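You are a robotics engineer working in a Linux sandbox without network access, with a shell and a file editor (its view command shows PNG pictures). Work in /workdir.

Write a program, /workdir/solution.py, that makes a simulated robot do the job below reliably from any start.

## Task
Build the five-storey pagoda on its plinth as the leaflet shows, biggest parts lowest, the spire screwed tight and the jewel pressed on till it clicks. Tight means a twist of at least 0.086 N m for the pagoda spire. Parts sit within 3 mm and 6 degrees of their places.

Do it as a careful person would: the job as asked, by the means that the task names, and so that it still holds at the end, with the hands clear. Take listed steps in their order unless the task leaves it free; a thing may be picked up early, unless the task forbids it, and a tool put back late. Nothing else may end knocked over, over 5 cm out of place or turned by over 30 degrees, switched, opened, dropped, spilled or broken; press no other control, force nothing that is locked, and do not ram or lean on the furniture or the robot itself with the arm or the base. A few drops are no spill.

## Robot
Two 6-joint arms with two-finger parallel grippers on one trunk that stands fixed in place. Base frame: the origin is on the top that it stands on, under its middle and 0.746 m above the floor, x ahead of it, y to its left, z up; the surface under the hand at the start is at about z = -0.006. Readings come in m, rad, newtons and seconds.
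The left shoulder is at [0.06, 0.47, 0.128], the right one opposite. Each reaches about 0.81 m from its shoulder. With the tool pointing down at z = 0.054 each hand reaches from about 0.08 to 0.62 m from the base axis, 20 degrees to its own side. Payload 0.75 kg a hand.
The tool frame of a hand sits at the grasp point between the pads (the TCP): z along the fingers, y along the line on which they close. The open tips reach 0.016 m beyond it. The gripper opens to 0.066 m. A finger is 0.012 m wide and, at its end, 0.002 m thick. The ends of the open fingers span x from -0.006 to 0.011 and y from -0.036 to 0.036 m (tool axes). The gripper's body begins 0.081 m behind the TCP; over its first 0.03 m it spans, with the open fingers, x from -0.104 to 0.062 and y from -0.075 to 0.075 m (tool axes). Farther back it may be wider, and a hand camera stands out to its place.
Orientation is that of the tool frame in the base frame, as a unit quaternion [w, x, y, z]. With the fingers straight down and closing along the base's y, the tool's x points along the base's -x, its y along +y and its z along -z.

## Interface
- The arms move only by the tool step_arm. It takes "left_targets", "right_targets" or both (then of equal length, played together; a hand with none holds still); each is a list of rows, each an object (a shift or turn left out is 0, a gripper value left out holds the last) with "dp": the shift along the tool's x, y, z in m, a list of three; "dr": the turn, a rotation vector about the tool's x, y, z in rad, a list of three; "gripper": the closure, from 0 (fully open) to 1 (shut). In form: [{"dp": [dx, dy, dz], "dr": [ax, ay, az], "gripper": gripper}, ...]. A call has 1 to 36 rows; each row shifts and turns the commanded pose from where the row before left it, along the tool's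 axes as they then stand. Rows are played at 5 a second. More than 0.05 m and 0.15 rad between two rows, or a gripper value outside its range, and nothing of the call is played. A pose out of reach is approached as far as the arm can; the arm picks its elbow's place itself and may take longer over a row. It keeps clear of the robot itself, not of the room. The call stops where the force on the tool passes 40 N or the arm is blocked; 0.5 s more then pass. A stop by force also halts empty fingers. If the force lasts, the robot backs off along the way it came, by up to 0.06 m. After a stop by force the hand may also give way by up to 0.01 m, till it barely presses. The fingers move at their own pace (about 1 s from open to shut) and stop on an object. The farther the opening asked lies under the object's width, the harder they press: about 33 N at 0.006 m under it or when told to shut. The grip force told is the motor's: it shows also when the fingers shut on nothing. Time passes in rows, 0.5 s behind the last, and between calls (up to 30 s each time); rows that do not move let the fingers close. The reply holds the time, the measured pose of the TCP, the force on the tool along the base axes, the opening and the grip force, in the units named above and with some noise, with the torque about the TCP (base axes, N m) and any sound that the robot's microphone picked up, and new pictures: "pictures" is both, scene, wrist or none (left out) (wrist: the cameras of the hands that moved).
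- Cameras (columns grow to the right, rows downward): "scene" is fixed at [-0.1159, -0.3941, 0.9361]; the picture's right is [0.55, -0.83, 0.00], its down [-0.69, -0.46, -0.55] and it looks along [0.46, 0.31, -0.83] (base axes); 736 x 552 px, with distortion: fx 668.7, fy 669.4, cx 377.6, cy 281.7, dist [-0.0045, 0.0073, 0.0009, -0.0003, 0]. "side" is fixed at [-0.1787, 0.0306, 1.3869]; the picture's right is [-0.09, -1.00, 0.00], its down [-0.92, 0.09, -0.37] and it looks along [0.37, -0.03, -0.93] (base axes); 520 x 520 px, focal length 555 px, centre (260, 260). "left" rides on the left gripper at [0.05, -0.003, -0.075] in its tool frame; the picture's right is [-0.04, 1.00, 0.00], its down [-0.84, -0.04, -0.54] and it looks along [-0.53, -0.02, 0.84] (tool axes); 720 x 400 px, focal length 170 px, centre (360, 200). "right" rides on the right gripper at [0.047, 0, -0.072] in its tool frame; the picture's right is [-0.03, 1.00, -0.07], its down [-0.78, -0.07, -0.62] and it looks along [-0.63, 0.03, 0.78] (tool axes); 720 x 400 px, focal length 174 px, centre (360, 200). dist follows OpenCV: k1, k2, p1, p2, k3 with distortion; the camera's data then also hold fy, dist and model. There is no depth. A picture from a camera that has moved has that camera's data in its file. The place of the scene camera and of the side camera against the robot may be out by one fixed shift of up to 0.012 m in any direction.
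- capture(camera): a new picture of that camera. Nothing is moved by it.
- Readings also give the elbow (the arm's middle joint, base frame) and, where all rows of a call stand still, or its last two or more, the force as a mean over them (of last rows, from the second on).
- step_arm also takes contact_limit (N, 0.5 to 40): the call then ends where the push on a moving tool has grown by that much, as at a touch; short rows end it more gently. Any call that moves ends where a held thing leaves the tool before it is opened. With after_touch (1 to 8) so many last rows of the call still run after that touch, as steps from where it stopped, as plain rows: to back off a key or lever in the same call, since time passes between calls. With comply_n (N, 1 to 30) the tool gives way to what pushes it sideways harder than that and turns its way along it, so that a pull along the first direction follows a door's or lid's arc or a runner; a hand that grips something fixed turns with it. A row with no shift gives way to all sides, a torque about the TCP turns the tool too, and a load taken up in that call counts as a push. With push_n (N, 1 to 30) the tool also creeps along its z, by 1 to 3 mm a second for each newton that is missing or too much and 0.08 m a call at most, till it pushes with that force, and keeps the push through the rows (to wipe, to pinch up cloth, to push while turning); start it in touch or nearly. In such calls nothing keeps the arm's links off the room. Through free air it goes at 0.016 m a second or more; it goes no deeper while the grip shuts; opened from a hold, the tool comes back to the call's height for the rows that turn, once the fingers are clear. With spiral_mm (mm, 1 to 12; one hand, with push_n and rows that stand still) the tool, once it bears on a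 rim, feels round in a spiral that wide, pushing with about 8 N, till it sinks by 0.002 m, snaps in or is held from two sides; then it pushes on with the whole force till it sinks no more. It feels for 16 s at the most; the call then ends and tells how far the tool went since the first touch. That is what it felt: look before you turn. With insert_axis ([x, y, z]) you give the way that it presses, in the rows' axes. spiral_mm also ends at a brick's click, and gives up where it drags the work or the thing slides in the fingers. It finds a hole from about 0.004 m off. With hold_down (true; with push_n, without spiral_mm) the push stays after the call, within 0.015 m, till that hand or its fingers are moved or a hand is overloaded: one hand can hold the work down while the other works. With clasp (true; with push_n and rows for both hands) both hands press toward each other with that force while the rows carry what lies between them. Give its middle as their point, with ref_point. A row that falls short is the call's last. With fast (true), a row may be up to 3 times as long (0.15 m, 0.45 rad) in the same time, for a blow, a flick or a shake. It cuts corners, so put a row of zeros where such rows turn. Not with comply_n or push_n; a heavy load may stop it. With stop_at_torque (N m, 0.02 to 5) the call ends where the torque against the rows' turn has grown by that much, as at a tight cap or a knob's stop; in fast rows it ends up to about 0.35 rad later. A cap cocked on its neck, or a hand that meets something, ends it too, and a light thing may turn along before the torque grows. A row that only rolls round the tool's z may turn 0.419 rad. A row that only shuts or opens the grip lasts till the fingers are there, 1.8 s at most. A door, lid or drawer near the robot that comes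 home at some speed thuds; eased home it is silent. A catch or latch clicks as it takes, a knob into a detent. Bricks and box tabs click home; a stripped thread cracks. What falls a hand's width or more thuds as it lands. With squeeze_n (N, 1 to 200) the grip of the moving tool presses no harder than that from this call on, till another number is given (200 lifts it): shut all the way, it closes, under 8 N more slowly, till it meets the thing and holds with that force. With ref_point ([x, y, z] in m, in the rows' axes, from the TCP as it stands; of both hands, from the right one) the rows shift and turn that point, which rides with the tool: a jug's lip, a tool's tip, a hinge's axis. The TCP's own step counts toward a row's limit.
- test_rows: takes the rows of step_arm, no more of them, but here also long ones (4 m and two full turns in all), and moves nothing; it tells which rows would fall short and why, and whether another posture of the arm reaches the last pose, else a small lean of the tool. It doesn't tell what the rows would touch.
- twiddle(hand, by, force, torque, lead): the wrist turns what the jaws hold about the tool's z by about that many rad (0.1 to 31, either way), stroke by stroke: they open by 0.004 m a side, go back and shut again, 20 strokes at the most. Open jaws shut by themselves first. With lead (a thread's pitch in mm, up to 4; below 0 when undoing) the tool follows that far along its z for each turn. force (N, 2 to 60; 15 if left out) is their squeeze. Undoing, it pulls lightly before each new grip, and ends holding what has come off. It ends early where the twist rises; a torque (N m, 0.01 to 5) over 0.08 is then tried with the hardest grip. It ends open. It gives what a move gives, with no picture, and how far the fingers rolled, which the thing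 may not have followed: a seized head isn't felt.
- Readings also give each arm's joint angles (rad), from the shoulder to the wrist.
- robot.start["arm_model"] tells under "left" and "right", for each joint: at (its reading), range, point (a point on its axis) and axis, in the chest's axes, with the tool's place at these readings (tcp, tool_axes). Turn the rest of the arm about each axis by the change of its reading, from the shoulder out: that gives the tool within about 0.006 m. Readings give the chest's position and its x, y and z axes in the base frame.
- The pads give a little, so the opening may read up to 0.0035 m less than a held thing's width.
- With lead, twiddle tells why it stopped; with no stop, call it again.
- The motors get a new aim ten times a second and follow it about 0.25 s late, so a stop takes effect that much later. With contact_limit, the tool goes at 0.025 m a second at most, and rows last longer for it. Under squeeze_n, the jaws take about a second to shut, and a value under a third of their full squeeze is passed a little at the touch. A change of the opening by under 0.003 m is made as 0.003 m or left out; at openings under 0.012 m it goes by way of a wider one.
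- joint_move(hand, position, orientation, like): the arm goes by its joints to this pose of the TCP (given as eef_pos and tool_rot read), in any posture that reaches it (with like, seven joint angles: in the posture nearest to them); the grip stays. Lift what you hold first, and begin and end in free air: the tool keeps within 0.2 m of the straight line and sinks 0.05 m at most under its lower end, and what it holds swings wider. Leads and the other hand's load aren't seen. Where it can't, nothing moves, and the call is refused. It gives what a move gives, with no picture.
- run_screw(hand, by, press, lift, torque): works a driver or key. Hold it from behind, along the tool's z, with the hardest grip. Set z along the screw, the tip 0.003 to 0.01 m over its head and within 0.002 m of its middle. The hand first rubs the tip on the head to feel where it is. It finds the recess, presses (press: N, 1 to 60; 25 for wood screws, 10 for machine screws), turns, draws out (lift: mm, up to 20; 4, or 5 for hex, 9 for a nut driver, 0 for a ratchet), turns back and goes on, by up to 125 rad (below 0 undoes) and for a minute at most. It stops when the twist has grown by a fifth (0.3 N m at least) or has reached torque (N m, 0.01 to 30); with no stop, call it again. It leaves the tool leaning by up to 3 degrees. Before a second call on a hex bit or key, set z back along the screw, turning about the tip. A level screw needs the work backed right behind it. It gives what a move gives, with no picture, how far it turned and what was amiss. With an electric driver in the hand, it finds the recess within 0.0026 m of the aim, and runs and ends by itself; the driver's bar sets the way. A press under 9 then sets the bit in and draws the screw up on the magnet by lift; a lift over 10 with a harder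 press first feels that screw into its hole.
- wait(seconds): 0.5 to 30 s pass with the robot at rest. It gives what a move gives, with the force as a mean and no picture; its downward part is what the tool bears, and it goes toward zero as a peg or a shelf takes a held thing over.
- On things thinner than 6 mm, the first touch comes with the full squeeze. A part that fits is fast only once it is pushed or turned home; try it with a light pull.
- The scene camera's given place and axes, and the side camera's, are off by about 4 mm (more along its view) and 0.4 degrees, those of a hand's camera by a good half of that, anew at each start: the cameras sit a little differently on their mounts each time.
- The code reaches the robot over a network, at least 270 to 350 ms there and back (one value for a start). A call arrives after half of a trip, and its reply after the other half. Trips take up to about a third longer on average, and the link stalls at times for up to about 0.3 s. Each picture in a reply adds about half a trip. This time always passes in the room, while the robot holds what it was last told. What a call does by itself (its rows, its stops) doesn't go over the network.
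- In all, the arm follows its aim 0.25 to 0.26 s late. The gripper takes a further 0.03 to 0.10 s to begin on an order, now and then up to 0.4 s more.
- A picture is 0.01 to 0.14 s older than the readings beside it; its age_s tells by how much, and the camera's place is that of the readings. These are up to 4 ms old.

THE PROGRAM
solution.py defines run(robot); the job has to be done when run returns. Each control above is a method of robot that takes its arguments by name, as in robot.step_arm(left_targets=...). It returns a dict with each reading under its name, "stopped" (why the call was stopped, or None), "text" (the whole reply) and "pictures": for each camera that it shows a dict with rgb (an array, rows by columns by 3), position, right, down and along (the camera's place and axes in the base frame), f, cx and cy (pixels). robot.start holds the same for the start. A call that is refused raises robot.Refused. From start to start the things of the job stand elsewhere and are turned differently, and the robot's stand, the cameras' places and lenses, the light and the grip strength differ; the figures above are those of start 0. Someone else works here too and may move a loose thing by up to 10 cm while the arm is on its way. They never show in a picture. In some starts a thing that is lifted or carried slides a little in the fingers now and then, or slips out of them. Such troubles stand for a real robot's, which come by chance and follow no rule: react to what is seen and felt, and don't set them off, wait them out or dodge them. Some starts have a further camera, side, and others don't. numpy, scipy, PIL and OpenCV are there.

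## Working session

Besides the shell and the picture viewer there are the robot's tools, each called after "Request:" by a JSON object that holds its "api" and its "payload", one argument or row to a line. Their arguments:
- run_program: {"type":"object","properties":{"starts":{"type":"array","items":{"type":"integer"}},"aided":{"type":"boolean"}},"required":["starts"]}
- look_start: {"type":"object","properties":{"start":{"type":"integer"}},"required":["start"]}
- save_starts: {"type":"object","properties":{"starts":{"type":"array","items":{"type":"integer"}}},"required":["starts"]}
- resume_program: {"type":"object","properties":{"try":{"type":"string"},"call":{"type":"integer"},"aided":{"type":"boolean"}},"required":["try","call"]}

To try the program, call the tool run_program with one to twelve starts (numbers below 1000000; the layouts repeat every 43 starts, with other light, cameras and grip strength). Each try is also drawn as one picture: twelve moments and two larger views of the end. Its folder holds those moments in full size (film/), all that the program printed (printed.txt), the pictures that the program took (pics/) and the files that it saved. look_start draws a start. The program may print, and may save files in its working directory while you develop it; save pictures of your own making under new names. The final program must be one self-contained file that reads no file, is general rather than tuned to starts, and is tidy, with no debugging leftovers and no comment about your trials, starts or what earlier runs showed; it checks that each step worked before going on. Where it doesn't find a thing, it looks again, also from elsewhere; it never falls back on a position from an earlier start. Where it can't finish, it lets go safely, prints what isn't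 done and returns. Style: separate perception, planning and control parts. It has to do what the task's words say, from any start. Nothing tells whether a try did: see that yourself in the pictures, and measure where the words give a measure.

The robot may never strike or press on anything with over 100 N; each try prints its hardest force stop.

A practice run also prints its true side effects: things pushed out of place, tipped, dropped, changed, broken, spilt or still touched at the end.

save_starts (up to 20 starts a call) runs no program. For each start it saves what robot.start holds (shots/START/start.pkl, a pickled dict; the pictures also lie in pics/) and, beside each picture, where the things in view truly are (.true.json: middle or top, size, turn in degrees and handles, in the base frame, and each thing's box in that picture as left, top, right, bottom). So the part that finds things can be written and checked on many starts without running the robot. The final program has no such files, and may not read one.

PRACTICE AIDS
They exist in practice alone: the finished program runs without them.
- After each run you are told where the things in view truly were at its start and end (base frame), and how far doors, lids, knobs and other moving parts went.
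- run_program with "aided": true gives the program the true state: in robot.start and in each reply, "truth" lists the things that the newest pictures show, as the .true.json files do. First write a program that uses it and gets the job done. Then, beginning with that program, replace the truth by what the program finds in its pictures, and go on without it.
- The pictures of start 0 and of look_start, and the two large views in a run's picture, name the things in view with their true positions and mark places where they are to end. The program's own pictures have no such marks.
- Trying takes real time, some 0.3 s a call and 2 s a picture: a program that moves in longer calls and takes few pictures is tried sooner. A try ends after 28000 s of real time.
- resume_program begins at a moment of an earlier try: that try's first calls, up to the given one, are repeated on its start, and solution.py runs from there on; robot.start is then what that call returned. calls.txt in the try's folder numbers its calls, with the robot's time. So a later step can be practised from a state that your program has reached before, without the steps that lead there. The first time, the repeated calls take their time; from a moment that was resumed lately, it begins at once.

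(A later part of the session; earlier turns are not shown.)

Request:
{"api": "run_program", "payload": {
  "starts": [412,413,414,415,416,417,418,419,420,421,422,423],
  "aided": true
}}

```text
start 412: the program ran to its end; ended at 2991 s after 957 calls; force stops 0; side effects: none; picture: runs/056_start412/film.png
truly, at the start (base frame, m): pagoda plinth middle [0.268, -0.023, 0.009], turned -78.0 degrees; biggest pagoda storey middle [0.281, -0.337, 0.03], turned 33.0 degrees; biggest pagoda roof middle [0.306, 0.324, 0.012], turned -171.0 degrees; big pagoda storey middle [0.528, -0.245, 0.027], turned 44.0 degrees; big pagoda roof middle [0.271, 0.147, 0.012], turned 102.0 degrees; medium pagoda storey middle [0.435, -0.257, 0.027], turned -82.0 degrees; medium pagoda roof middle [0.398, 0.156, 0.012], turned -166.0 degrees; small pagoda storey middle [0.359, -0.132, 0.027], turned 104.0 degrees; small pagoda roof middle [0.115, 0.278, 0.004], turned 173.0 degrees; smallest pagoda storey middle [0.381, -0.186, 0.028], turned -6.0 degrees; smallest pagoda roof middle [0.458, -0.156, 0.012], turned 122.0 degrees; pagoda spire middle [0.419, -0.398, 0.008], turned -30.0 degrees; spire jewel middle [0.352, -0.403, 0.008], turned 22.0 degrees; pagoda leaflet middle [0.614, 0.024, 0.127], turned -80.0 degrees; storey board middle [0.404, -0.246, 0.002], turned -77.0 degrees; roof board middle [0.321, 0.242, -0.002], turned -80.0 degrees
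truly, at the end (base frame, m): pagoda plinth middle [0.268, -0.023, 0.009], turned -78.0 degrees; biggest pagoda storey middle [0.269, -0.023, 0.044], turned 101.0 degrees; biggest pagoda roof middle [0.269, -0.023, 0.055], turned 100.0 degrees; big pagoda storey middle [0.268, -0.023, 0.09], turned 100.0 degrees; big pagoda roof middle [0.268, -0.022, 0.096], turned 100.0 degrees; medium pagoda storey middle [0.268, -0.023, 0.131], turned 10.0 degrees; medium pagoda roof middle [0.268, -0.023, 0.137], turned -170.0 degrees; small pagoda storey middle [0.268, -0.023, 0.172], turned -80.0 degrees; small pagoda roof middle [0.268, -0.022, 0.178], turned -80.0 degrees; smallest pagoda storey middle [0.269, -0.023, 0.214], turned 100.0 degrees; smallest pagoda roof middle [0.269, -0.023, 0.219], turned -170.0 degrees; pagoda spire middle [0.221, -0.058, 0.059], turned 110.0 degrees; spire jewel middle [0.352, -0.403, 0.008], turned 22.0 degrees; roof board middle [0.321, 0.242, -0.002], turned -80.0 degrees; storey board middle [0.404, -0.246, 0.002], turned -77.0 degrees
240 to put the medium roof on: the medium roof slipped out of the fingers.
437 Trying to put the spire on: the spire slipped out of the fingers.
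509 Trying to put the spire on: the spire was not found.
577 Trying to put the spire on: the spire was not found.
638 Trying to put the spire on: the spire was not found.
699 Trying to put the spire on: the spire was not found.
765 Trying to put the spire on: the spire was not found.
827 Trying to put the spire on: the spire was not found.
892 Trying to put the spire on: the spire was not found.
954 Trying to put the spire on: the spire was not found.
957  put the jewel on; press the jewel till it clicks; inspect the pagoda.
957 calls 44 min cpu 150 s 251 MB

start 413: the program ran to its end; ended at 1516 s after 621 calls; force stops 0; side effects: none; picture: runs/056_start413/film.png
truly, at the start (base frame, m): pagoda plinth middle [0.362, 0.039, 0.012], turned -107.0 degrees; biggest pagoda storey middle [0.259, -0.268, 0.033], turned 81.0 degrees; biggest pagoda roof middle [0.462, 0.346, 0.015], turned 70.0 degrees; big pagoda storey middle [0.436, -0.237, 0.029], turned -135.0 degrees; big pagoda roof middle [0.448, 0.204, 0.015], turned 79.0 degrees; medium pagoda storey middle [0.293, -0.095, 0.029], turned -92.0 degrees; medium pagoda roof middle [0.301, 0.232, 0.015], turned -89.0 degrees; small pagoda storey middle [0.235, -0.165, 0.029], turned 87.0 degrees; small pagoda roof middle [0.282, 0.389, 0.015], turned -139.0 degrees; smallest pagoda storey middle [0.323, -0.211, 0.03], turned 6.0 degrees; smallest pagoda roof middle [0.383, -0.114, 0.014], turned 88.0 degrees; pagoda spire middle [0.382, -0.39, 0.006], turned -23.0 degrees; spire jewel middle [0.132, -0.337, 0.004], turned 3.0 degrees; storey board middle [0.323, -0.205, 0.005], turned -93.0 degrees; roof board middle [0.381, 0.297, 0.001], turned -99.0 degrees; pagoda leaflet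 middle [0.624, -0.03, 0.13], turned -99.0 degrees
truly, at the end (base frame, m): pagoda plinth middle [0.362, 0.039, 0.012], turned -107.0 degrees; biggest pagoda storey middle [0.362, 0.039, 0.046], turned -18.0 degrees; biggest pagoda roof middle [0.362, 0.039, 0.056], turned 71.0 degrees; big pagoda storey middle [0.362, 0.039, 0.089], turned -109.0 degrees; big pagoda roof middle [0.362, 0.039, 0.095], turned 71.0 degrees; medium pagoda storey middle [0.363, 0.039, 0.129], turned -109.0 degrees; medium pagoda roof middle [0.363, 0.039, 0.135], turned -19.0 degrees; small pagoda storey middle [0.363, 0.039, 0.168], turned 161.0 degrees; small pagoda roof middle [0.363, 0.039, 0.174], turned 160.0 degrees; smallest pagoda storey middle [0.362, 0.039, 0.209], turned -18.0 degrees; smallest pagoda roof middle [0.362, 0.039, 0.214], turned 71.0 degrees; pagoda spire middle [0.362, 0.039, 0.258], turned -158.0 degrees; spire jewel middle [0.362, 0.039, 0.295], turned -121.0 degrees; roof board middle [0.381, 0.297, 0.001], turned -99.0 degrees; storey board middle [0.323, -0.205, 0.005], turned -93.0 degrees
39  to put the biggest storey on: the biggest storey is not where it was.
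621 The pagoda is built.
621 calls 36 min cpu 68 s 253 MB

start 414: the program ran to its end; ended at 1458 s after 620 calls; force stops 0; side effects: none; picture: runs/056_start414/film.png
truly, at the start (base frame, m): pagoda plinth middle [0.271, 0.026, 0.005], turned -84.0 degrees; biggest pagoda storey middle [0.175, -0.192, 0.022], turned -160.0 degrees; biggest pagoda roof middle [0.374, 0.416, 0.007], turned 98.0 degrees; big pagoda storey middle [0.348, -0.329, 0.021], turned -127.0 degrees; big pagoda roof middle [0.258, 0.239, 0.007], turned 173.0 degrees; medium pagoda storey middle [0.173, -0.066, 0.018], turned 29.0 degrees; medium pagoda roof middle [0.388, 0.248, 0.007], turned -92.0 degrees; small pagoda storey middle [0.287, -0.109, 0.021], turned -40.0 degrees; small pagoda roof middle [0.378, -0.105, 0.007], turned 9.0 degrees; smallest pagoda storey middle [0.162, -0.291, 0.015], turned 19.0 degrees; smallest pagoda roof middle [0.194, 0.372, 0.007], turned 133.0 degrees; pagoda spire middle [0.414, -0.336, 0.003], turned -139.0 degrees; spire jewel middle [0.212, -0.328, 0.004], turned -165.0 degrees; storey board middle [0.325, -0.198, -0.002], turned -85.0 degrees; pagoda leaflet middle [0.589, 0.018, 0.123], turned -90.0 degrees; roof board middle [0.313, 0.322, -0.006], turned -87.0 degrees
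truly, at the end (base frame, m): pagoda plinth middle [0.271, 0.026, 0.005], turned -84.0 degrees; biggest pagoda storey middle [0.271, 0.026, 0.038], turned -175.0 degrees; biggest pagoda roof middle [0.271, 0.026, 0.048], turned 5.0 degrees; big pagoda storey middle [0.271, 0.026, 0.081], turned -86.0 degrees; big pagoda roof middle [0.271, 0.026, 0.087], turned -87.0 degrees; medium pagoda storey middle [0.271, 0.026, 0.12], turned 95.0 degrees; medium pagoda roof middle [0.271, 0.026, 0.126], turned -173.0 degrees; small pagoda storey middle [0.271, 0.026, 0.159], turned 4.0 degrees; small pagoda roof middle [0.271, 0.026, 0.165], turned 94.0 degrees; smallest pagoda storey middle [0.271, 0.026, 0.199], turned -178.0 degrees; smallest pagoda roof middle [0.271, 0.026, 0.204], turned 2.0 degrees; pagoda spire middle [0.271, 0.026, 0.247], turned 19.0 degrees; spire jewel middle [0.271, 0.026, 0.284], turned -103.0 degrees; roof board middle [0.313, 0.322, -0.006], turned -87.0 degrees; storey board middle [0.325, -0.198, -0.002], turned -85.0 degrees
145 rying to put the big roof on: the big roof slipped out of the fingers.
233 to put the medium roof on: the medium roof slipped out of the fingers.
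620 The pagoda is built.
620 calls 34 min cpu 66 s 252 MB

start 415: the program ran to its end; ended at 1407 s after 587 calls; force stops 0; side effects: none; picture: runs/056_start415/film.png
truly, at the start (base frame, m): pagoda plinth middle [0.26, -0.012, 0.011], turned -98.0 degrees; biggest pagoda storey middle [0.338, -0.166, 0.031], turned 25.0 degrees; biggest pagoda roof middle [0.427, 0.327, 0.014], turned -84.0 degrees; big pagoda storey middle [0.462, -0.265, 0.027], turned 77.0 degrees; big pagoda roof middle [0.301, 0.172, 0.014], turned 95.0 degrees; medium pagoda storey middle [0.359, -0.32, 0.027], turned 128.0 degrees; medium pagoda roof middle [0.44, 0.177, 0.014], turned 97.0 degrees; small pagoda storey middle [0.436, -0.346, 0.027], turned -111.0 degrees; small pagoda roof middle [0.155, 0.294, 0.006], turned -133.0 degrees; smallest pagoda storey middle [0.244, -0.205, 0.029], turned -149.0 degrees; smallest pagoda roof middle [0.431, -0.159, 0.013], turned 8.0 degrees; pagoda spire middle [0.391, -0.416, 0.004], turned -100.0 degrees; spire jewel middle [0.295, -0.423, 0.003], turned 84.0 degrees; roof board middle [0.37, 0.24, 0.001], turned -86.0 degrees; storey board middle [0.362, -0.254, 0.004], turned -86.0 degrees; pagoda leaflet middle [0.637, -0.025, 0.129], turned -88.0 degrees
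truly, at the end (base frame, m): pagoda plinth middle [0.26, -0.012, 0.011], turned -98.0 degrees; biggest pagoda storey middle [0.26, -0.012, 0.044], turned 81.0 degrees; biggest pagoda roof middle [0.26, -0.012, 0.054], turned 172.0 degrees; big pagoda storey middle [0.26, -0.012, 0.087], turned 82.0 degrees; big pagoda roof middle [0.26, -0.011, 0.093], turned -8.0 degrees; medium pagoda storey middle [0.26, -0.012, 0.126], turned 174.0 degrees; medium pagoda roof middle [0.26, -0.012, 0.132], turned 173.0 degrees; small pagoda storey middle [0.259, -0.012, 0.165], turned -7.0 degrees; small pagoda roof middle [0.26, -0.012, 0.171], turned 83.0 degrees; smallest pagoda storey middle [0.259, -0.012, 0.206], turned -97.0 degrees; smallest pagoda roof middle [0.259, -0.012, 0.21], turned -9.0 degrees; pagoda spire middle [0.259, -0.012, 0.254], turned -174.0 degrees; spire jewel middle [0.259, -0.012, 0.29], turned -53.0 degrees; storey board middle [0.362, -0.254, 0.004], turned -86.0 degrees; roof board middle [0.37, 0.24, 0.001], turned -86.0 degrees
587 The pagoda is built.
587 calls 33 min cpu 65 s 249 MB

start 416: the program ran to its end; ended at 1533 s after 631 calls; force stops 0; side effects: none; picture: runs/056_start416/film.png
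truly, at the start (base frame, m): pagoda plinth middle [0.339, -0.002, 0.015], turned -163.0 degrees; biggest pagoda storey middle [0.315, -0.346, 0.036], turned -130.0 degrees; biggest pagoda roof middle [0.258, 0.181, 0.018], turned 82.0 degrees; big pagoda storey middle [0.154, -0.204, 0.032], turned 86.0 degrees; big pagoda roof middle [0.395, 0.31, 0.018], turned -64.0 degrees; medium pagoda storey middle [0.203, -0.144, 0.032], turned 140.0 degrees; medium pagoda roof middle [0.386, 0.15, 0.018], turned 175.0 degrees; small pagoda storey middle [0.288, -0.144, 0.032], turned 146.0 degrees; small pagoda roof middle [0.173, 0.345, 0.014], turned -112.0 degrees; smallest pagoda storey middle [0.256, -0.229, 0.034], turned -162.0 degrees; smallest pagoda roof middle [0.377, -0.168, 0.017], turned 79.0 degrees; pagoda spire middle [0.188, -0.339, 0.016], turned 145.0 degrees; spire jewel middle [0.125, -0.36, 0.006], turned -133.0 degrees; pagoda leaflet middle [0.575, -0.031, 0.132], turned -99.0 degrees; storey board middle [0.259, -0.243, 0.007], turned -105.0 degrees; roof board middle [0.337, 0.246, 0.004], turned -98.0 degrees
truly, at the end (base frame, m): pagoda plinth middle [0.339, -0.002, 0.015], turned -163.0 degrees; biggest pagoda storey middle [0.339, -0.002, 0.05], turned -74.0 degrees; biggest pagoda roof middle [0.339, -0.002, 0.06], turned -75.0 degrees; big pagoda storey middle [0.339, -0.003, 0.094], turned -75.0 degrees; big pagoda roof middle [0.339, -0.003, 0.101], turned -76.0 degrees; medium pagoda storey middle [0.339, -0.003, 0.135], turned -163.0 degrees; medium pagoda roof middle [0.339, -0.003, 0.141], turned -163.0 degrees; small pagoda storey middle [0.339, -0.003, 0.176], turned 107.0 degrees; small pagoda roof middle [0.339, -0.003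, 0.182], turned 106.0 degrees; smallest pagoda storey middle [0.339, -0.003, 0.218], turned 107.0 degrees; smallest pagoda roof middle [0.34, -0.003, 0.223], turned 15.0 degrees; pagoda spire middle [0.339, -0.003, 0.269], turned -159.0 degrees; spire jewel middle [0.339, -0.003, 0.307], turned -151.0 degrees; storey board middle [0.259, -0.243, 0.007], turned -105.0 degrees; roof board middle [0.337, 0.246, 0.004], turned -98.0 degrees
631 The pagoda is built.
631 calls 37 min cpu 72 s 240 MB

start 417: the program ran to its end; ended at 1746 s after 738 calls; force stops 0; side effects: none; picture: runs/056_start417/film.png
truly, at the start (base frame, m): pagoda plinth middle [0.378, 0.052, 0.009], turned 12.0 degrees; biggest pagoda storey middle [0.27, -0.206, 0.031], turned -67.0 degrees; biggest pagoda roof middle [0.338, 0.421, 0.011], turned -60.0 degrees; big pagoda storey middle [0.395, -0.281, 0.027], turned -79.0 degrees; big pagoda roof middle [0.361, 0.271, 0.011], turned 100.0 degrees; medium pagoda storey middle [0.228, -0.129, 0.027], turned -126.0 degrees; medium pagoda roof middle [0.244, 0.19, 0.011], turned -72.0 degrees; small pagoda storey middle [0.33, -0.081, 0.027], turned 91.0 degrees; small pagoda roof middle [0.205, 0.347, 0.011], turned 103.0 degrees; smallest pagoda storey middle [0.355, -0.193, 0.028], turned -75.0 degrees; smallest pagoda roof middle [0.422, -0.099, 0.011], turned -96.0 degrees; pagoda spire middle [0.545, -0.271, 0.003], turned 94.0 degrees; spire jewel middle [0.252, -0.314, 0.011], turned 2.0 degrees; storey board middle [0.346, -0.184, 0.002], turned -84.0 degrees; pagoda leaflet middle [0.603, 0.1, 0.126], turned -81.0 degrees; roof board middle [0.303, 0.285, -0.003], turned -82.0 degrees
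truly, at the end (base frame, m): pagoda plinth middle [0.378, 0.052, 0.009], turned 12.0 degrees; biggest pagoda storey middle [0.378, 0.052, 0.045], turned -79.0 degrees; biggest pagoda roof middle [0.378, 0.052, 0.055], turned -170.0 degrees; big pagoda storey middle [0.378, 0.052, 0.09], turned -78.0 degrees; big pagoda roof middle [0.378, 0.051, 0.096], turned 12.0 degrees; medium pagoda storey middle [0.378, 0.052, 0.131], turned -167.0 degrees; medium pagoda roof middle [0.378, 0.051, 0.138], turned -76.0 degrees; small pagoda storey middle [0.378, 0.051, 0.173], turned 103.0 degrees; small pagoda roof middle [0.378, 0.052, 0.179], turned -167.0 degrees; smallest pagoda storey middle [0.378, 0.051, 0.216], turned -78.0 degrees; smallest pagoda roof middle [0.378, 0.051, 0.221], turned -78.0 degrees; pagoda spire middle [0.378, 0.051, 0.267], turned 63.0 degrees; spire jewel middle [0.378, 0.051, 0.305], turned -68.0 degrees; roof board middle [0.303, 0.285, -0.003], turned -82.0 degrees; storey board middle [0.346, -0.184, 0.002], turned -84.0 degrees
253 ying to put the small storey on: the small storey is not where it was.
410 e smallest roof on: the smallest roof wasn't seen to sit on the tower.
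442 Trying to put the spire on: the spire didn't go on.
483 Trying to put the spire on: the spire didn't go on.
738 The pagoda is built.
738 calls 40 min cpu 90 s 256 MB

start 418: the program ran to its end; ended at 1782 s after 782 calls; force stops 0; side effects: none; picture: runs/056_start418/film.png
truly, at the start (base frame, m): pagoda plinth middle [0.304, 0.106, 0.006], turned -89.0 degrees; biggest pagoda storey middle [0.289, -0.145, 0.028], turned -84.0 degrees; biggest pagoda roof middle [0.446, 0.422, 0.009], turned 16.0 degrees; big pagoda storey middle [0.454, -0.182, 0.024], turned 43.0 degrees; big pagoda roof middle [0.307, 0.289, 0.009], turned -6.0 degrees; medium pagoda storey middle [0.215, -0.08, 0.021], turned 29.0 degrees; medium pagoda roof middle [0.441, 0.271, 0.009], turned 170.0 degrees; small pagoda storey middle [0.288, -0.217, 0.024], turned 172.0 degrees; small pagoda roof middle [0.214, 0.41, 0.006], turned -15.0 degrees; smallest pagoda storey middle [0.364, -0.184, 0.025], turned 46.0 degrees; smallest pagoda roof middle [0.374, -0.056, 0.009], turned 119.0 degrees; pagoda spire middle [0.347, -0.289, 0.0], turned -87.0 degrees; spire jewel middle [0.207, -0.262, -0.002], turned -149.0 degrees; storey board middle [0.369, -0.13, -0.001], turned -87.0 degrees; pagoda leaflet middle [0.618, 0.109, 0.124], turned -91.0 degrees; roof board middle [0.368, 0.354, -0.005], turned -92.0 degrees
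truly, at the end (base frame, m): pagoda plinth middle [0.304, 0.106, 0.006], turned -89.0 degrees; biggest pagoda storey middle [0.304, 0.106, 0.041], turned -90.0 degrees; biggest pagoda roof middle [0.305, 0.106, 0.052], turned -90.0 degrees; big pagoda storey middle [0.304, 0.106, 0.086], turned 0.0 degrees; big pagoda roof middle [0.304, 0.106, 0.092], turned -89.0 degrees; medium pagoda storey middle [0.304, 0.106, 0.127], turned 1.0 degrees; medium pagoda roof middle [0.304, 0.107, 0.133], turned 91.0 degrees; small pagoda storey middle [0.304, 0.106, 0.168], turned -89.0 degrees; small pagoda roof middle [0.304, 0.107, 0.174], turned -89.0 degrees; smallest pagoda storey middle [0.305, 0.106, 0.21], turned 1.0 degrees; smallest pagoda roof middle [0.304, 0.106, 0.215], turned 91.0 degrees; pagoda spire middle [0.305, 0.106, 0.26], turned -71.0 degrees; spire jewel middle [0.305, 0.106, 0.298], turned -90.0 degrees; roof board middle [0.369, 0.354, -0.005], turned -92.0 degrees; storey board middle [0.369, -0.13, -0.001], turned -87.0 degrees
39  to put the biggest storey on: the biggest storey is not where it was.
588 Trying to put the spire on: the spire didn't go on.
782 The pagoda is built.
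782 calls 44 min cpu 97 s 320 MB

start 419: the program ran to its end; ended at 1366 s after 594 calls; force stops 0; side effects: none; picture: runs/056_start419/film.png
truly, at the start (base frame, m): pagoda plinth middle [0.314, 0.062, 0.005], turned -109.0 degrees; biggest pagoda storey middle [0.239, -0.206, 0.026], turned -95.0 degrees; biggest pagoda roof middle [0.448, 0.409, 0.008], turned -98.0 degrees; big pagoda storey middle [0.441, -0.199, 0.022], turned 148.0 degrees; big pagoda roof middle [0.425, 0.259, 0.008], turned -15.0 degrees; medium pagoda storey middle [0.252, -0.082, 0.022], turned -17.0 degrees; medium pagoda roof middle [0.303, 0.283, 0.008], turned 79.0 degrees; small pagoda storey middle [0.32, -0.232, 0.022], turned 129.0 degrees; small pagoda roof middle [0.307, 0.43, 0.008], turned -68.0 degrees; smallest pagoda storey middle [0.386, -0.266, 0.023], turned 96.0 degrees; smallest pagoda roof middle [0.393, -0.104, 0.007], turned 157.0 degrees; pagoda spire middle [0.334, -0.353, -0.001], turned -17.0 degrees; spire jewel middle [0.163, -0.277, -0.003], turned -71.0 degrees; storey board middle [0.335, -0.184, -0.002], turned -95.0 degrees; pagoda leaflet middle [0.622, 0.014, 0.123], turned -98.0 degrees; roof board middle [0.382, 0.346, -0.005], turned -99.0 degrees
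truly, at the end (base frame, m): pagoda plinth middle [0.314, 0.062, 0.005], turned -109.0 degrees; biggest pagoda storey middle [0.314, 0.062, 0.039], turned -110.0 degrees; biggest pagoda roof middle [0.315, 0.062, 0.049], turned -110.0 degrees; big pagoda storey middle [0.314, 0.062, 0.082], turned 160.0 degrees; big pagoda roof middle [0.314, 0.062, 0.088], turned -19.0 degrees; medium pagoda storey middle [0.314, 0.062, 0.121], turned 71.0 degrees; medium pagoda roof middle [0.314, 0.062, 0.127], turned 69.0 degrees; small pagoda storey middle [0.315, 0.062, 0.161], turned -109.0 degrees; small pagoda roof middle [0.315, 0.062, 0.167], turned -109.0 degrees; smallest pagoda storey middle [0.315, 0.062, 0.202], turned 71.0 degrees; smallest pagoda roof middle [0.315, 0.062, 0.206], turned 160.0 degrees; pagoda spire middle [0.315, 0.062, 0.25], turned -9.0 degrees; spire jewel middle [0.315, 0.062, 0.287], turned -49.0 degrees; roof board middle [0.382, 0.346, -0.005], turned -99.0 degrees; storey board middle [0.335, -0.184, -0.002], turned -95.0 degrees
560 Trying to put the jewel on: the jewel wasn't seen to sit on the tower.
594 The pagoda is built.
594 calls 32 min cpu 63 s 251 MB

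start 420: the program ran to its end; ended at 1474 s after 609 calls; force stops 0; side effects: none; picture: runs/056_start420/film.png
truly, at the start (base frame, m): pagoda plinth middle [0.376, -0.05, 0.013], turned -101.0 degrees; biggest pagoda storey middle [0.199, -0.24, 0.034], turned 11.0 degrees; biggest pagoda roof middle [0.318, 0.158, 0.016], turned 83.0 degrees; big pagoda storey middle [0.416, -0.311, 0.03], turned 15.0 degrees; big pagoda roof middle [0.464, 0.307, 0.016], turned 168.0 degrees; medium pagoda storey middle [0.249, -0.155, 0.03], turned 38.0 degrees; medium pagoda roof middle [0.293, 0.332, 0.016], turned -108.0 degrees; small pagoda storey middle [0.315, -0.17, 0.03], turned 14.0 degrees; small pagoda roof middle [0.442, 0.123, 0.016], turned 166.0 degrees; smallest pagoda storey middle [0.283, -0.286, 0.031], turned 13.0 degrees; smallest pagoda roof middle [0.396, -0.201, 0.016], turned -81.0 degrees; pagoda spire middle [0.467, -0.393, 0.007], turned -176.0 degrees; spire jewel middle [0.182, -0.404, 0.006], turned 174.0 degrees; roof board middle [0.392, 0.233, 0.003], turned -102.0 degrees; pagoda leaflet middle [0.617, -0.05, 0.132], turned -98.0 degrees; storey board middle [0.323, -0.256, 0.007], turned -100.0 degrees
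truly, at the end (base frame, m): pagoda plinth middle [0.376, -0.05, 0.013], turned -101.0 degrees; biggest pagoda storey middle [0.376, -0.05, 0.047], turned -12.0 degrees; biggest pagoda roof middle [0.375, -0.05, 0.056], turned 79.0 degrees; big pagoda storey middle [0.375, -0.05, 0.089], turned 79.0 degrees; big pagoda roof middle [0.375, -0.05, 0.095], turned 168.0 degrees; medium pagoda storey middle [0.375, -0.05, 0.128], turned 79.0 degrees; medium pagoda roof middle [0.375, -0.05, 0.134], turned -103.0 degrees; small pagoda storey middle [0.375, -0.05, 0.166], turned -11.0 degrees; small pagoda roof middle [0.375, -0.05, 0.172], turned 169.0 degrees; smallest pagoda storey middle [0.374, -0.05, 0.207], turned 78.0 degrees; smallest pagoda roof middle [0.375, -0.05, 0.211], turned -13.0 degrees; pagoda spire middle [0.374, -0.05, 0.254], turned 166.0 degrees; spire jewel middle [0.374, -0.05, 0.29], turned -159.0 degrees; storey board middle [0.323, -0.256, 0.007], turned -100.0 degrees; roof board middle [0.392, 0.233, 0.003], turned -102.0 degrees
609 The pagoda is built.
609 calls 35 min cpu 69 s 257 MB

start 421: the program ran to its end; ended at 1372 s after 582 calls; force stops 0; side effects: none; picture: runs/056_start421/film.png
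truly, at the start (base frame, m): pagoda plinth middle [0.304, 0.018, 0.007], turned 120.0 degrees; biggest pagoda storey middle [0.431, -0.3, 0.028], turned 21.0 degrees; biggest pagoda roof middle [0.472, 0.365, 0.01], turned -47.0 degrees; big pagoda storey middle [0.221, -0.274, 0.024], turned -88.0 degrees; big pagoda roof middle [0.31, 0.198, 0.01], turned 87.0 degrees; medium pagoda storey middle [0.241, -0.128, 0.024], turned 10.0 degrees; medium pagoda roof middle [0.436, 0.17, 0.01], turned -99.0 degrees; small pagoda storey middle [0.305, -0.174, 0.024], turned 4.0 degrees; small pagoda roof middle [0.201, 0.333, 0.006], turned -41.0 degrees; smallest pagoda storey middle [0.282, -0.266, 0.026], turned -117.0 degrees; smallest pagoda roof middle [0.402, -0.151, 0.009], turned 84.0 degrees; pagoda spire middle [0.374, -0.344, 0.008], turned 140.0 degrees; spire jewel middle [0.21, -0.324, 0.006], turned 89.0 degrees; storey board middle [0.325, -0.241, 0.0], turned -95.0 degrees; roof board middle [0.384, 0.277, -0.004], turned -95.0 degrees; pagoda leaflet middle [0.624, 0.008, 0.125], turned -93.0 degrees
truly, at the end (base frame, m): pagoda plinth middle [0.304, 0.018, 0.007], turned 120.0 degrees; biggest pagoda storey middle [0.304, 0.018, 0.041], turned 29.0 degrees; biggest pagoda roof middle [0.304, 0.018, 0.051], turned -61.0 degrees; big pagoda storey middle [0.304, 0.018, 0.085], turned 29.0 degrees; big pagoda roof middle [0.304, 0.018, 0.091], turned 31.0 degrees; medium pagoda storey middle [0.304, 0.018, 0.125], turned 31.0 degrees; medium pagoda roof middle [0.304, 0.018, 0.131], turned -151.0 degrees; small pagoda storey middle [0.304, 0.018, 0.165], turned 30.0 degrees; small pagoda roof middle [0.304, 0.018, 0.172], turned -151.0 degrees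; smallest pagoda storey middle [0.305, 0.018, 0.207], turned -60.0 degrees; smallest pagoda roof middle [0.305, 0.019, 0.212], turned 29.0 degrees; pagoda spire middle [0.305, 0.018, 0.256], turned -10.0 degrees; spire jewel middle [0.305, 0.018, 0.294], turned -169.0 degrees; roof board middle [0.384, 0.277, -0.004], turned -95.0 degrees; storey board middle [0.325, -0.241, 0.0], turned -95.0 degrees
582 The pagoda is built.
582 calls 33 min cpu 62 s 252 MB

start 422: the program ran to its end; ended at 1544 s after 644 calls; force stops 0; side effects: none; picture: runs/056_start422/film.png
truly, at the start (base frame, m): pagoda plinth middle [0.271, 0.092, 0.011], turned 81.0 degrees; biggest pagoda storey middle [0.217, -0.13, 0.032], turned 157.0 degrees; biggest pagoda roof middle [0.45, 0.406, 0.013], turned -137.0 degrees; big pagoda storey middle [0.281, -0.262, 0.028], turned -70.0 degrees; big pagoda roof middle [0.438, 0.21, 0.013], turned 169.0 degrees; medium pagoda storey middle [0.445, -0.227, 0.028], turned -13.0 degrees; medium pagoda roof middle [0.288, 0.247, 0.013], turned 41.0 degrees; small pagoda storey middle [0.356, -0.188, 0.028], turned -22.0 degrees; small pagoda roof middle [0.211, 0.4, 0.01], turned -100.0 degrees; smallest pagoda storey middle [0.348, -0.249, 0.029], turned 0.0 degrees; smallest pagoda roof middle [0.317, -0.07, 0.013], turned 75.0 degrees; pagoda spire middle [0.428, -0.295, 0.012], turned 31.0 degrees; spire jewel middle [0.179, -0.3, 0.003], turned 91.0 degrees; pagoda leaflet middle [0.622, 0.035, 0.128], turned -94.0 degrees; roof board middle [0.373, 0.321, 0.0], turned -99.0 degrees; storey board middle [0.344, -0.164, 0.004], turned -89.0 degrees
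truly, at the end (base frame, m): pagoda plinth middle [0.271, 0.092, 0.011], turned 81.0 degrees; biggest pagoda storey middle [0.271, 0.092, 0.045], turned 170.0 degrees; biggest pagoda roof middle [0.271, 0.092, 0.055], turned 170.0 degrees; big pagoda storey middle [0.271, 0.092, 0.089], turned -10.0 degrees; big pagoda roof middle [0.27, 0.093, 0.096], turned 80.0 degrees; medium pagoda storey middle [0.27, 0.093, 0.13], turned -10.0 degrees; medium pagoda roof middle [0.27, 0.093, 0.136], turned -11.0 degrees; small pagoda storey middle [0.27, 0.093, 0.17], turned 80.0 degrees; small pagoda roof middle [0.27, 0.092, 0.176], turned 170.0 degrees; smallest pagoda storey middle [0.27, 0.093, 0.212], turned -10.0 degrees; smallest pagoda roof middle [0.27, 0.093, 0.217], turned -10.0 degrees; pagoda spire middle [0.27, 0.093, 0.261], turned -49.0 degrees; spire jewel middle [0.27, 0.093, 0.299], turned -52.0 degrees; roof board middle [0.373, 0.321, 0.0], turned -99.0 degrees; storey board middle [0.344, -0.164, 0.004], turned -89.0 degrees
347 ut the smallest roof on: the smallest roof slipped out of the fingers.
618 Trying to put the jewel on: the jewel wasn't seen to sit on the tower.
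644 The pagoda is built.
644 calls 38 min cpu 70 s 251 MB

start 423: the program ran to its end; ended at 2892 s after 977 calls; force stops 0; side effects: none; picture: runs/056_start423/film.png
truly, at the start (base frame, m): pagoda plinth middle [0.249, 0.074, 0.005], turned 76.0 degrees; biggest pagoda storey middle [0.052, -0.154, 0.023], turned -171.0 degrees; biggest pagoda roof middle [0.403, 0.343, 0.008], turned 84.0 degrees; big pagoda storey middle [0.314, -0.26, 0.02], turned 25.0 degrees; big pagoda roof middle [0.238, 0.233, 0.008], turned -103.0 degrees; medium pagoda storey middle [0.112, -0.092, 0.022], turned 45.0 degrees; medium pagoda roof middle [0.365, 0.211, 0.008], turned 70.0 degrees; small pagoda storey middle [0.172, -0.158, 0.022], turned 172.0 degrees; small pagoda roof middle [0.252, -0.127, 0.007], turned 7.0 degrees; smallest pagoda storey middle [0.177, -0.226, 0.023], turned -95.0 degrees; smallest pagoda roof middle [0.207, 0.378, 0.008], turned -43.0 degrees; pagoda spire middle [0.136, -0.323, 0.006], turned -175.0 degrees; spire jewel middle [0.019, -0.289, -0.003], turned 125.0 degrees; pagoda leaflet middle [0.509, -0.031, 0.123], turned -104.0 degrees; roof board middle [0.321, 0.294, -0.005], turned -105.0 degrees; storey board middle [0.187, -0.195, -0.002], turned -101.0 degrees
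truly, at the end (base frame, m): pagoda plinth middle [0.249, 0.074, 0.005], turned 76.0 degrees; biggest pagoda storey middle [0.25, 0.074, 0.038], turned 166.0 degrees; biggest pagoda roof middle [0.25, 0.074, 0.048], turned -14.0 degrees; big pagoda storey middle [0.25, 0.073, 0.081], turned 166.0 degrees; big pagoda roof middle [0.25, 0.073, 0.087], turned 165.0 degrees; medium pagoda storey middle [0.25, 0.074, 0.12], turned -15.0 degrees; medium pagoda roof middle [0.25, 0.074, 0.126], turned -15.0 degrees; small pagoda storey middle [0.251, 0.074, 0.159], turned 165.0 degrees; small pagoda roof middle [0.251, 0.074, 0.165], turned -105.0 degrees; smallest pagoda storey middle [0.113, -0.307, 0.039], turned -39.0 degrees; smallest pagoda roof middle [0.114, -0.301, 0.036], turned 139.0 degrees; pagoda spire middle [0.123, -0.263, 0.016], turned 106.0 degrees; spire jewel middle [0.019, -0.289, -0.003], turned 125.0 degrees; roof board middle [0.321, 0.294, -0.005], turned -105.0 degrees; storey board middle [0.187, -0.195, -0.002], turned -101.0 degrees
48  the biggest storey on: the biggest storey slipped out of the fingers.
63  to put the biggest storey on: the biggest storey is not where it was.
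376 ut the smallest roof on: the smallest roof slipped out of the fingers.
571 Trying to put the spire on: the spire didn't go on.
663 ying to put the smallest storey on: the smallest storey was not found.
681  the smallest storey on: the fingers can't get at the smallest storey.
698  the smallest storey on: the fingers can't get at the smallest storey.
780 ying to put the smallest storey on: the smallest storey was not found.
803  the smallest storey on: the fingers can't get at the smallest storey.
882 ying to put the smallest storey on: the smallest storey was not found.
901  the smallest storey on: the fingers can't get at the smallest storey.
974 ying to put the smallest storey on: the smallest storey was not found.
977  put the jewel on; press the jewel till it clicks; inspect the pagoda.
977 calls 50 min cpu 201 s 367 MB
```

```bash
cd /workdir; awk '/STEP put the spire on 0/,/STEP put the smallest storey on 1/' runs/056_start423/say.txt | cut -c1-150 | head -90
```

```text
452 STEP put the spire on 0 t 1146.1
455 look r  |  UNSEEN
455 search sp[-5.8 -2.4 -3.2] 85/82 | not
458 look r sp:8/6 | sp[-3.7 -3.2 -0.2] 83/82
458 search sp[-3.7 -3.2 -0.2] 83/82 | not
460 permits True
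460 pick (np.float64(2.4), 'right', 60, 28, False)
463 look r sp:9/1 je:10/0 | sp[-3.8 -3.  -0.3] 83/82
463 search | not
464 settle [-0.7 -1.  -0.9 -0.9 -2.9 -1.3] b -0.7
465 look r sp:8/1 je:10/0 | sp[-3.9 -3.1 -0.5] 82/82
465 search | not
466 settle [ 0.6 -0.3  0.1  1.3 -2.7 -0.2] b 0.5
469 lower [-0.2  0.2  0.9  5.5 -4.6  0. ] b 3.1
472 look r sp:9/2 je:10/0 | sp[-4.2 -2.4 -0.4] 81/80
472 held [  0.8   0.1  -0.4 -10.6 -16.5   6.7] gap -0.1
475 look r ro4:7/0 ro3:9/0 sp:7/7 | sp[-2.5 -2.6  5. ] 1/1 ro4[-3.  -1.5 -0.3] 0/0
477 settle [ 0.2  0.6 -1.3  2.3 -6.1  1.5] b -0.8
478 look r ro4:7/0 ro3:10/0 sp:7/2 | sp[-2.8 -2.8  4.3] 0/0
479 settle [-0.2  0.1  0.  -0.3 -2.3 -1.3] b -1.1
483 lower [-0.9 -0.5 -7.7 -6.1  5.  -3. ] b 2.1
489 settle [-0.1 -0.8 -0.5  2.  -4.  -1.3] b -4.5
490 look r ro3:10/0 sp:7/1 | sp[-1.7 -2.5  4.7] 0/1
495 settle [ 0.2 -0.9 -0.7  1.6 -6.  -2.3] b -4.0
500 lower [ 0.2 -0.5 -7.4 -1.9 -3.4 -0.5] b 1.2
501 lower [ 0.4 -0.1 -7.4 -6.3 -0.4 -6.7] b 2.5
505 settle [ 0.6 -0.4 -0.6 -2.4 -4.6 -3.9] b -1.9
506 look r ro3:10/0 sp:7/1 | sp[-1.7 -1.3  4.9] 0/0
507 settle [  0.4   0.2   0.9   1.3  -8.7 -11.9] b -1.0
510 lower [ -0.3  -0.7  -7.2   2.4  -5.  -13.5] b 1.3
511 lower [ -1.5  -1.8  -7.2  -5.7   8.4 -14.4] b 5.6
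515 settle [-0.1 -0.1 -0.6 -0.4  8.9  0.2] b 0.3
516 look r ro3:10/0 sp:6/8 | sp[-2.3 -1.6  4.9] 1/1
520 settle [ 0.3  0.2  0.6  1.7 -7.   0.4] b -2.2
524 lower [-0.  -0.4 -7.3 -7.3 -3.  -0.1] b 0.7
525 lower [ -0.5  -0.5  -7.4 -13.6   5.2  -1.8] b 3.1
528 settle [-0.1 -0.2 -0.7 -0.2  1.3  2.1] b -2.7
529 look r sp:6/1 | sp[-1.5 -1.4  5. ] 0/0
532 settle [-0.3 -0.2  0.4  7.  -5.8 -3.9] b -0.9
537 lower [-0.3 -0.5 -7.4  8.  -7.3 -0.4] b -1.1
538 lower [-1.3 -1.6 -7.3  2.5  5.7 -3.9] b 3.5
541 settle [-0.6  0.2 -0.7  3.3 -6.  -1.8] b -1.1
542 look r sp:7/1 | sp[-1.7 -1.6  4.1] 0/1
544 settle [-0.3 -0.   0.3  7.2 -6.1 -1.4] b -3.5
550 lower [-0.2 -0.1 -7.4 -0.2  2.8 -2.2] b 2.7
551 lower [-0.6 -0.9 -7.5 -8.3 12.4 -1.6] b 5.4
553 settle [ 0.   0.6 -0.1  4.   3.6 -1.9] b -0.6
554 look r sp:7/0 | sp[-1.8 -2.1  4.3] 0/1
557 settle [ 0.3  0.1  0.9  5.1 -0.4 -4.7] b -1.8
563 lower [ 0.6 -0.5 -7.5  8.1  2.5 -8.1] b 0.0
564 lower [ -0.3  -1.4  -7.4  -0.3  10.2 -11. ] b 5.1
566 settle [-0.2 -0.  -0.6 -1.1 -2.8  1.5] b -0.5
567 look r sp:7/0 | sp[-1.4 -1.6  4. ] 0/1
570 settle [-0.7 -0.1 -2.  -5.7  4.8  4.9] b 2.9
571 lower [ -0.5   0.4 -15.3  -2.1   3.9   3.2] b 2.0
571 PRINT Trying to put the spire on: the spire didn't go on.
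571 STEP free the hands t 1352.4
577 lower [ 0.4  0.5 -2.9  0.  -4.6  2.1] b 8.7
579 STEP put the spire on 1 t 1376.2
582 look r ro3:10/0 ro2:10/1 ro1:9/0 | ro4[133.1 372.5 166.7] 0/122 UNSEEN
584 look r ro3:10/1 ro2:10/0 ro0:10/0 | ro4[133.6 372.4 166.7] 0/122 UNSEEN
586 look r ro3:10/0 ro2:10/0 | ro4[133.6 372.6 166.7] 0/122 UNSEEN
588 look r ro3:10/0 ro2:10/0 | ro4[133.5 372.6 166.7] 0/122 UNSEEN
588 STEP put the smallest storey on 1 t 1404.3
```

```bash
cd /workdir && awk '/STEP put the smallest roof on 0/,/STEP screw/' runs/056_start417/say.txt | grep -v "search | not$" | cut -c1-150 | head -100
```

```text
375 STEP put the smallest roof on 0 t 836.4
375 pick (np.float64(3.4), 'right', 45, 44, False)
378 look r ro4:9/4 ro3:7/17 st4:9/0 | ro4[0.1 1.3 2.8] 0/0
378 search ro4[0.1 1.3 2.8] 0/0 | not
381 settle [-0.2 -0.1  0.3 -5.9 -2.5 -1.2] b -1.0
382 look r ro4:8/3 pl:6/29 ro2:7/15 ro3:9/0 st4:8/0 | ro4[0.2 1.2 2.8] 0/0
382 search ro4[0.2 1.2 2.8] 0/0 | not
388 settle [-0.3 -0.9  0.7 -0.2 -8.7  0.2] b -1.8
391 look r ro4:7/7 ro0:7/2 pl:8/4 ro3:8/1 st4:9/0 | ro4[-0.4  1.5  1.5] 0/0
391 held [ 1.7 -0.1  0.   5.2  6.3 -1.8] gap -1.2
394 look r ro3:9/5 st4:9/2 | ro4[-1.3 -0.1  1. ] 1/0 UNSEEN st4[-1.4  0.3  1.5] 0/0
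396 settle [ 0.2 -0.1  0.7  4.  -5.2 -3.3] b -1.6
397 look r ro3:10/2 st4:8/0 | ro4[-1.5  0.4  1.3] 0/0 UNSEEN
397 settle [ 0.2 -0.1 -1.4  3.5 -5.2 -3. ] b -1.3
401 lower [ -0.2   0.4 -26.2   4.9  -3.5  -1.5] b -1.9
407 lower [ 0.2  0.5  0.1 -3.2  2.5  1.6] b -0.6
410 look r ro3:10/3 | ro4[-1.7  0.7  2.1] 0/0 UNSEEN
410 PRINT Trying to put the smallest roof on: the smallest roof wasn't seen to sit on the tower.
410 STEP free the hands t 902.0
412 STEP put the smallest roof on 1 t 906.1
414 look r  | st4[-1.3  1.1  1.4] 0/0 UNSEEN
414 search | not st4
414 search | not ro3
414 STEP put the spire on 0 t 910.1
416 look r  |  UNSEEN
416 search sp[0.1 2.6 2.1] 93/95 | not
418 look r sp:7/1 | sp[0.3 3.3 0.9] 93/95
418 search sp[0.3 3.3 0.9] 93/95 | not
418 pick (np.float64(2.6), 'right', -75, 29, False)
421 look r sp:7/2 | sp[0.7 3.3 0.9] 94/95
422 settle [-0.2 -0.1 -0.2 -0.7  0.1 -1.1] b -1.2
423 look r sp:7/6 | sp[0.9 3.5 1.5] 94/95
425 settle [-0.1  0.3 -0.5 -2.8  0.1  0.4] b 0.0
428 lower [ 0.1  0.6 -1.9 -4.2  1.4  1.8] b 5.7
431 look r sp:9/14 | sp[0.9 5.  2.7] 95/95
431 held [  2.2  -0.    0.4   5.4 -18.3   5.9] gap -0.1
434 look r sp:7/4 pl:8/6 | sp[-2.8  5.7  4.9] 1/1 ro4[-1.6  1.4  1.9] 0/0 UNSEEN
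436 settle [-0.3 -0.4 -1.5  6.8  3.   2.7] b -1.6
437 look r  | sp[-3.4  6.9  5.7] 0/1 UNSEEN
440 settle [-0.1 -0.7 -1.9 -5.9  1.3  4.8] b 3.3
442 lower [ -0.2  -0.2 -16.4  -7.5   3.3   4.7] b 2.2
442 PRINT Trying to put the spire on: the spire didn't go on.
442 STEP free the hands t 975.9
449 lower [-0.3 -0.1  1.1 -0.9 -2.9  0.5] b 5.0
451 STEP put the spire on 1 t 1000.0
454 look r ro4:9/0 ro3:10/0 ro2:10/2 | ro4[-2.   0.5  1.8] 0/0
456 look r ro4:9/1 ro3:10/0 ro2:9/0 | ro4[-2.3  0.6  1.7] 0/0
458 look r  |  UNSEEN
458 search sp[1.6 1.  3.1] 95/94 | not
460 look r sp:8/4 | sp[1.2 2.7 0.2] 94/94
460 search sp[1.2 2.7 0.2] 94/94 | not
460 pick (np.float64(2.9), 'right', -90, 29, False)
463 look r sp:6/1 | sp[0.9 2.5 0.3] 94/94
464 settle [-0.9 -0.  -0.4  1.7 -0.5  4.1] b 0.9
465 look r sp:8/9 | sp[0.3 2.3 1.4] 95/94
466 settle [ 0.6 -0.  -0.1 -2.  -1.9 -2.4] b 0.1
469 lower [-0.8 -0.1  0.1  0.4 -5.2 -3. ] b 1.3
472 look r sp:9/20 | sp[-0.2  2.5  2.3] 94/94
472 held [ 1.3  0.  -1.5 -0.6  0.1 30.6] gap -0.1
475 look r ro4:9/116 sp:9/5 | sp[0.4 3.4 7.7] 0/0 ro4[3.8 4.  2.5] 0/0
477 settle [ 0.1  0.3 -1.   2.   1.1 -0.1] b -1.6
478 look r ro4:8/14 sp:9/2 | sp[0.3 3.8 6.8] 0/0
482 settle [-0.4 -0.3 -2.4 -6.  11.4 -7. ] b 4.4
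483 lower [ -0.3  -0.1 -16.7  -8.7  14.7  -7. ] b 4.8
483 PRINT Trying to put the spire on: the spire didn't go on.
483 STEP free the hands t 1076.3
491 lower [-0.8  0.1  0.1 -6.2 -6.8 -2.2] b 5.2
493 STEP put the spire on 2 t 1103.4
496 look r ro4:9/49 ro3:10/0 ro2:9/0 | ro4[-2.4  0.6  2.8] 0/0
498 look r ro4:8/3 ro3:9/1 | ro4[-2.3  1.3  2.7] 0/0
500 look r pl:7/7 |  UNSEEN
500 search sp[0.3 1.9 3. ] 88/94 | not
502 look r sp:8/6 | sp[0.7 3.3 0.2] 92/94
502 search sp[0.7 3.3 0.2] 92/94 | not
502 pick (np.float64(3.7), 'right', -75, 29, False)
505 look r pl:7/2 sp:8/2 | sp[ 0.7  3.1 -0.1] 94/94
506 settle [-0.2  1.  -1.5  1.  -4.5  0.7] b -0.9
507 look r sp:8/6 | sp[0.3 3.  0.6] 94/94
510 settle [ 0.1 -0.7 -0.3 -1.9  3.2  0.6] b -1.1
515 lower [-0.1 -0.4 -0.5 -0.6  2.2 -1.7] b 3.5
518 look r sp:7/20 | sp[0.  2.6 0.7] 94/94
518 held [ 0.9  0.1 -0.8 11.7  2.2 30. ] gap 0.1
521 look r ro4:9/58 | sp[-5.1  6.7  4.7] 1/1 UNSEEN ro4[-4.4  6.4  2.8] 0/0
524 settle [ 0.5  0.1  0.8 -2.6  7.1 -4.8] b -2.6
525 look r ro4:7/5 | sp[-5.2  7.3  5. ] 0/1 UNSEEN
526 settle [ 0.1  0.1  0.2 -7.2 10.7  5.8] b -2.3
530 lower [ 0.4  0.2 -6.1 -4.   9.7  7.6] b -1.1
533 lower [  0.7  -0.7  -4.6 -20.4   3.5  10.1] b 3.8
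536 look r ro0:9/5 pl:9/5 sp:7/0 | sp[-4.9  6.8  4.1] 1/0
536 STEP screw the spire tight 0 t 1196.7
```

```bash
cd /workdir && awk '/STEP put the spire on 0/,/STEP screw/' runs/056_start418/say.txt | grep -E "look|STEP|PRINT|lower|pick|held" | cut -c1-130 | head -60; echo; awk '/STEP put the spire on 0/,/STEP put the spire on 1/' runs/056_start412/say.txt | grep -E "look|STEP|PRINT|lower|pick|held" | cut -c1-130; ls runs/056_start412 | grep -v "^[vc][0-9]"; ls runs/056_start412/film
```

```text
394 STEP put the spire on 0 t 924.8
397 look r  |  UNSEEN
399 look r sp:9/30 | sp[-1.8 -3.2  3.2] 96/94
399 pick (np.float64(6.0), 'right', 95, 22, array([ 0.28, -0.25,  0.02]))
402 look r sp:8/1 | sp[-1.2 -4.   1.9] 95/94
404 look r sp:8/1 | sp[-1.2 -4.   2.2] 95/94
409 lower [-0.7 -0.3 -0.4 -6.6  1.1 -3.5] b -0.0
412 look r sp:9/13 | sp[-1.4 -3.3  3.2] 95/95
412 held [  0.8  -0.6  -0.1  27.6  -2.5 -10.7] gap -0.2
418 lower [ 0.4  0.7  2.   7.  -2.8  6. ] b 7.8
420 STEP put the spire on 1 t 984.6
423 look r ro4:9/0 ro3:10/1 | ro4[ 1.9 -3.9  2.6] 0/0
425 look r ro4:9/0 ro3:10/0 ro2:10/0 | ro4[ 1.9 -4.   2.6] 0/0
427 look r pl:9/1 |  UNSEEN
429 look r sp:9/16 ro0:6/0 pl:8/5 st0:8/0 | sp[ 0.7 -3.   0.4] 92/94
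429 pick (np.float64(3.4), 'right', 90, 29, False)
432 look r sp:8/2 | sp[ 1.  -3.1  0.4] 93/94
434 look r sp:7/1 | sp[ 1.2 -3.1  0.2] 93/94
439 lower [ 0.5 -0.2  1.1 11.8 -5.  -1.8] b -1.6
442 look r sp:9/20 | sp[-0.2 -3.8  1.2] 95/94
442 held [ 0.8 -0.6 -2.7 24.8  8.6 -5.1] gap -0.3
445 look r sp:7/30 ro4:7/3 | sp[ 0.2 -4.5  1.9] 5/1 ro4[ 2.  -3.6  2.6] 0/0
449 look r  | sp[ 0.7 -4.3  2. ] 0/5 UNSEEN
464 lower [ -0.    0.4 -11.8  -3.4  12.7  -6.6] b 0.8
470 look r ro4:7/0 sp:6/4 | sp[ 0.5 -3.8  2. ] 1/4
486 lower [ -0.4   0.1 -11.7  -1.7   2.3   3.1] b -0.7
490 look r ro4:6/2 sp:6/1 | sp[ 0.4 -4.8  2.4] 1/3
502 lower [ -0.9   0.4 -12.1 -31.2   8.4  -4.4] b 1.9
506 look r ro4:6/9 sp:6/0 | sp[ 0.9 -4.2  2.4] 0/2
521 lower [ -0.3   1.2 -12.6 -16.3  -1.5   1.7] b -1.7
525 look r ro4:6/0 sp:7/4 | sp[ 0.5 -4.5  2. ] 0/1
539 lower [  0.6  -0.8 -11.4   2.3   4.4  -2.1] b -0.7
542 look r ro4:7/0 sp:7/1 | sp[ 0.7 -4.4  2.2] 0/1
557 lower [  0.2   0.2  -8.8 -10.9  -2.6  -8.7] b -1.9
562 look r ro4:6/0 sp:7/1 | sp[ 0.1 -4.4  2.7] 0/1
569 lower [ -0.    0.1 -11.8  -3.8  14.4  -2.2] b 2.6
572 look r sp:7/1 | sp[ 0.5 -4.9  2.3] 0/1
588 lower [ -0.4  -0.3 -11.4 -20.   12.7  -4.4] b 1.6
588 PRINT Trying to put the spire on: the spire didn't go on.
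588 STEP free the hands t 1255.5
596 lower [-0.7  0.4  1.6 -1.6 -9.4 -6. ] b 12.8
598 STEP put the spire on 2 t 1283.2
601 look r ro4:9/2 ro3:10/0 ro2:10/0 | ro4[ 1.7 -4.3  2.6] 0/0
603 look r ro4:9/0 ro3:10/0 | ro4[ 1.5 -4.2  2.6] 0/0
605 look r pl:9/0 |  UNSEEN
607 look r sp:9/4 je:8/4 | sp[-0.4 -4.   0.1] 94/94
607 pick (np.float64(3.1), 'right', 75, 29, False)
610 look r sp:8/3 je:10/1 | sp[-0.1 -4.1  0.4] 94/94
612 look r sp:8/2 je:9/1 | sp[-0.  -4.1  0.9] 94/94
616 lower [ -0.1   0.5  -0.8   7.2 -11.6  -2.4] b 0.1
619 look r sp:9/10 je:10/0 | sp[-0.1 -4.5  2.5] 95/95
619 held [-0.6 -0.5 -0.3 24.6 -4.2 -6.1] gap -0.0
621 look r sp:8/4 ro3:8/5 ro4:7/2 | sp[ 0.6 -2.   1.9] 1/1 ro4[ 1.3 -4.1  2.7] 0/0
627 look r sp:8/1 | sp[ 1.2 -2.5  2. ] 1/0
633 lower [-0.5 -0.  -7.3 -3.7 11.1  4.5] b -0.6
634 lower [  0.1   0.1  -2.3 -11.8  12.2   4.7] b -0.1
637 look r sp:8/0 | sp[ 1.4 -4.3  2.1] 1/0
637 STEP screw the spire tight 0 t 1373.7

414 STEP put the spire on 0 t 942.9
417 look r je:9/1 |  UNSEEN
419 look r sp:9/5 je:9/0 | sp[-0.2  0.3  0.4] 105/107
419 pick (np.float64(2.3), 'right', -60, 29, False)
423 look r sp:9/1 je:9/0 | sp[-0.2  0.3  0.6] 106/107
426 look r sp:8/1 je:9/0 | sp[-0.2  0.3  0.6] 106/107
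430 lower [-0.1 -0.2  1.   5.4 12.5 -2.3] b 0.9
433 look r sp:9/1 je:9/1 | sp[-0.5  1.1  0.8] 107/107
433 held [ -0.7   0.   -1.1   7.3 -15.3   8. ] gap 0.2
436 look r sp:7/5 ro4:9/0 | sp[-0.8  0.2  0.2] 2/4 ro4[-2.1  1.2 -1.2] 0/0
437 PRINT Trying to put the spire on: the spire slipped out of the fingers.
437 STEP free the hands t 1007.9
439 STEP put the spire on 1 t 1012.3
calls.txt
film
film.png
pics
printed.txt
say.txt
solution.py
trace.txt
00_0s.png
01_67s.png
02_161s.png
03_267s.png
04_426s.png
05_665s.png
06_1027s.png
07_1279s.png
08_1586s.png
09_1955s.png
10_2675s.png
11_2991s.png
```

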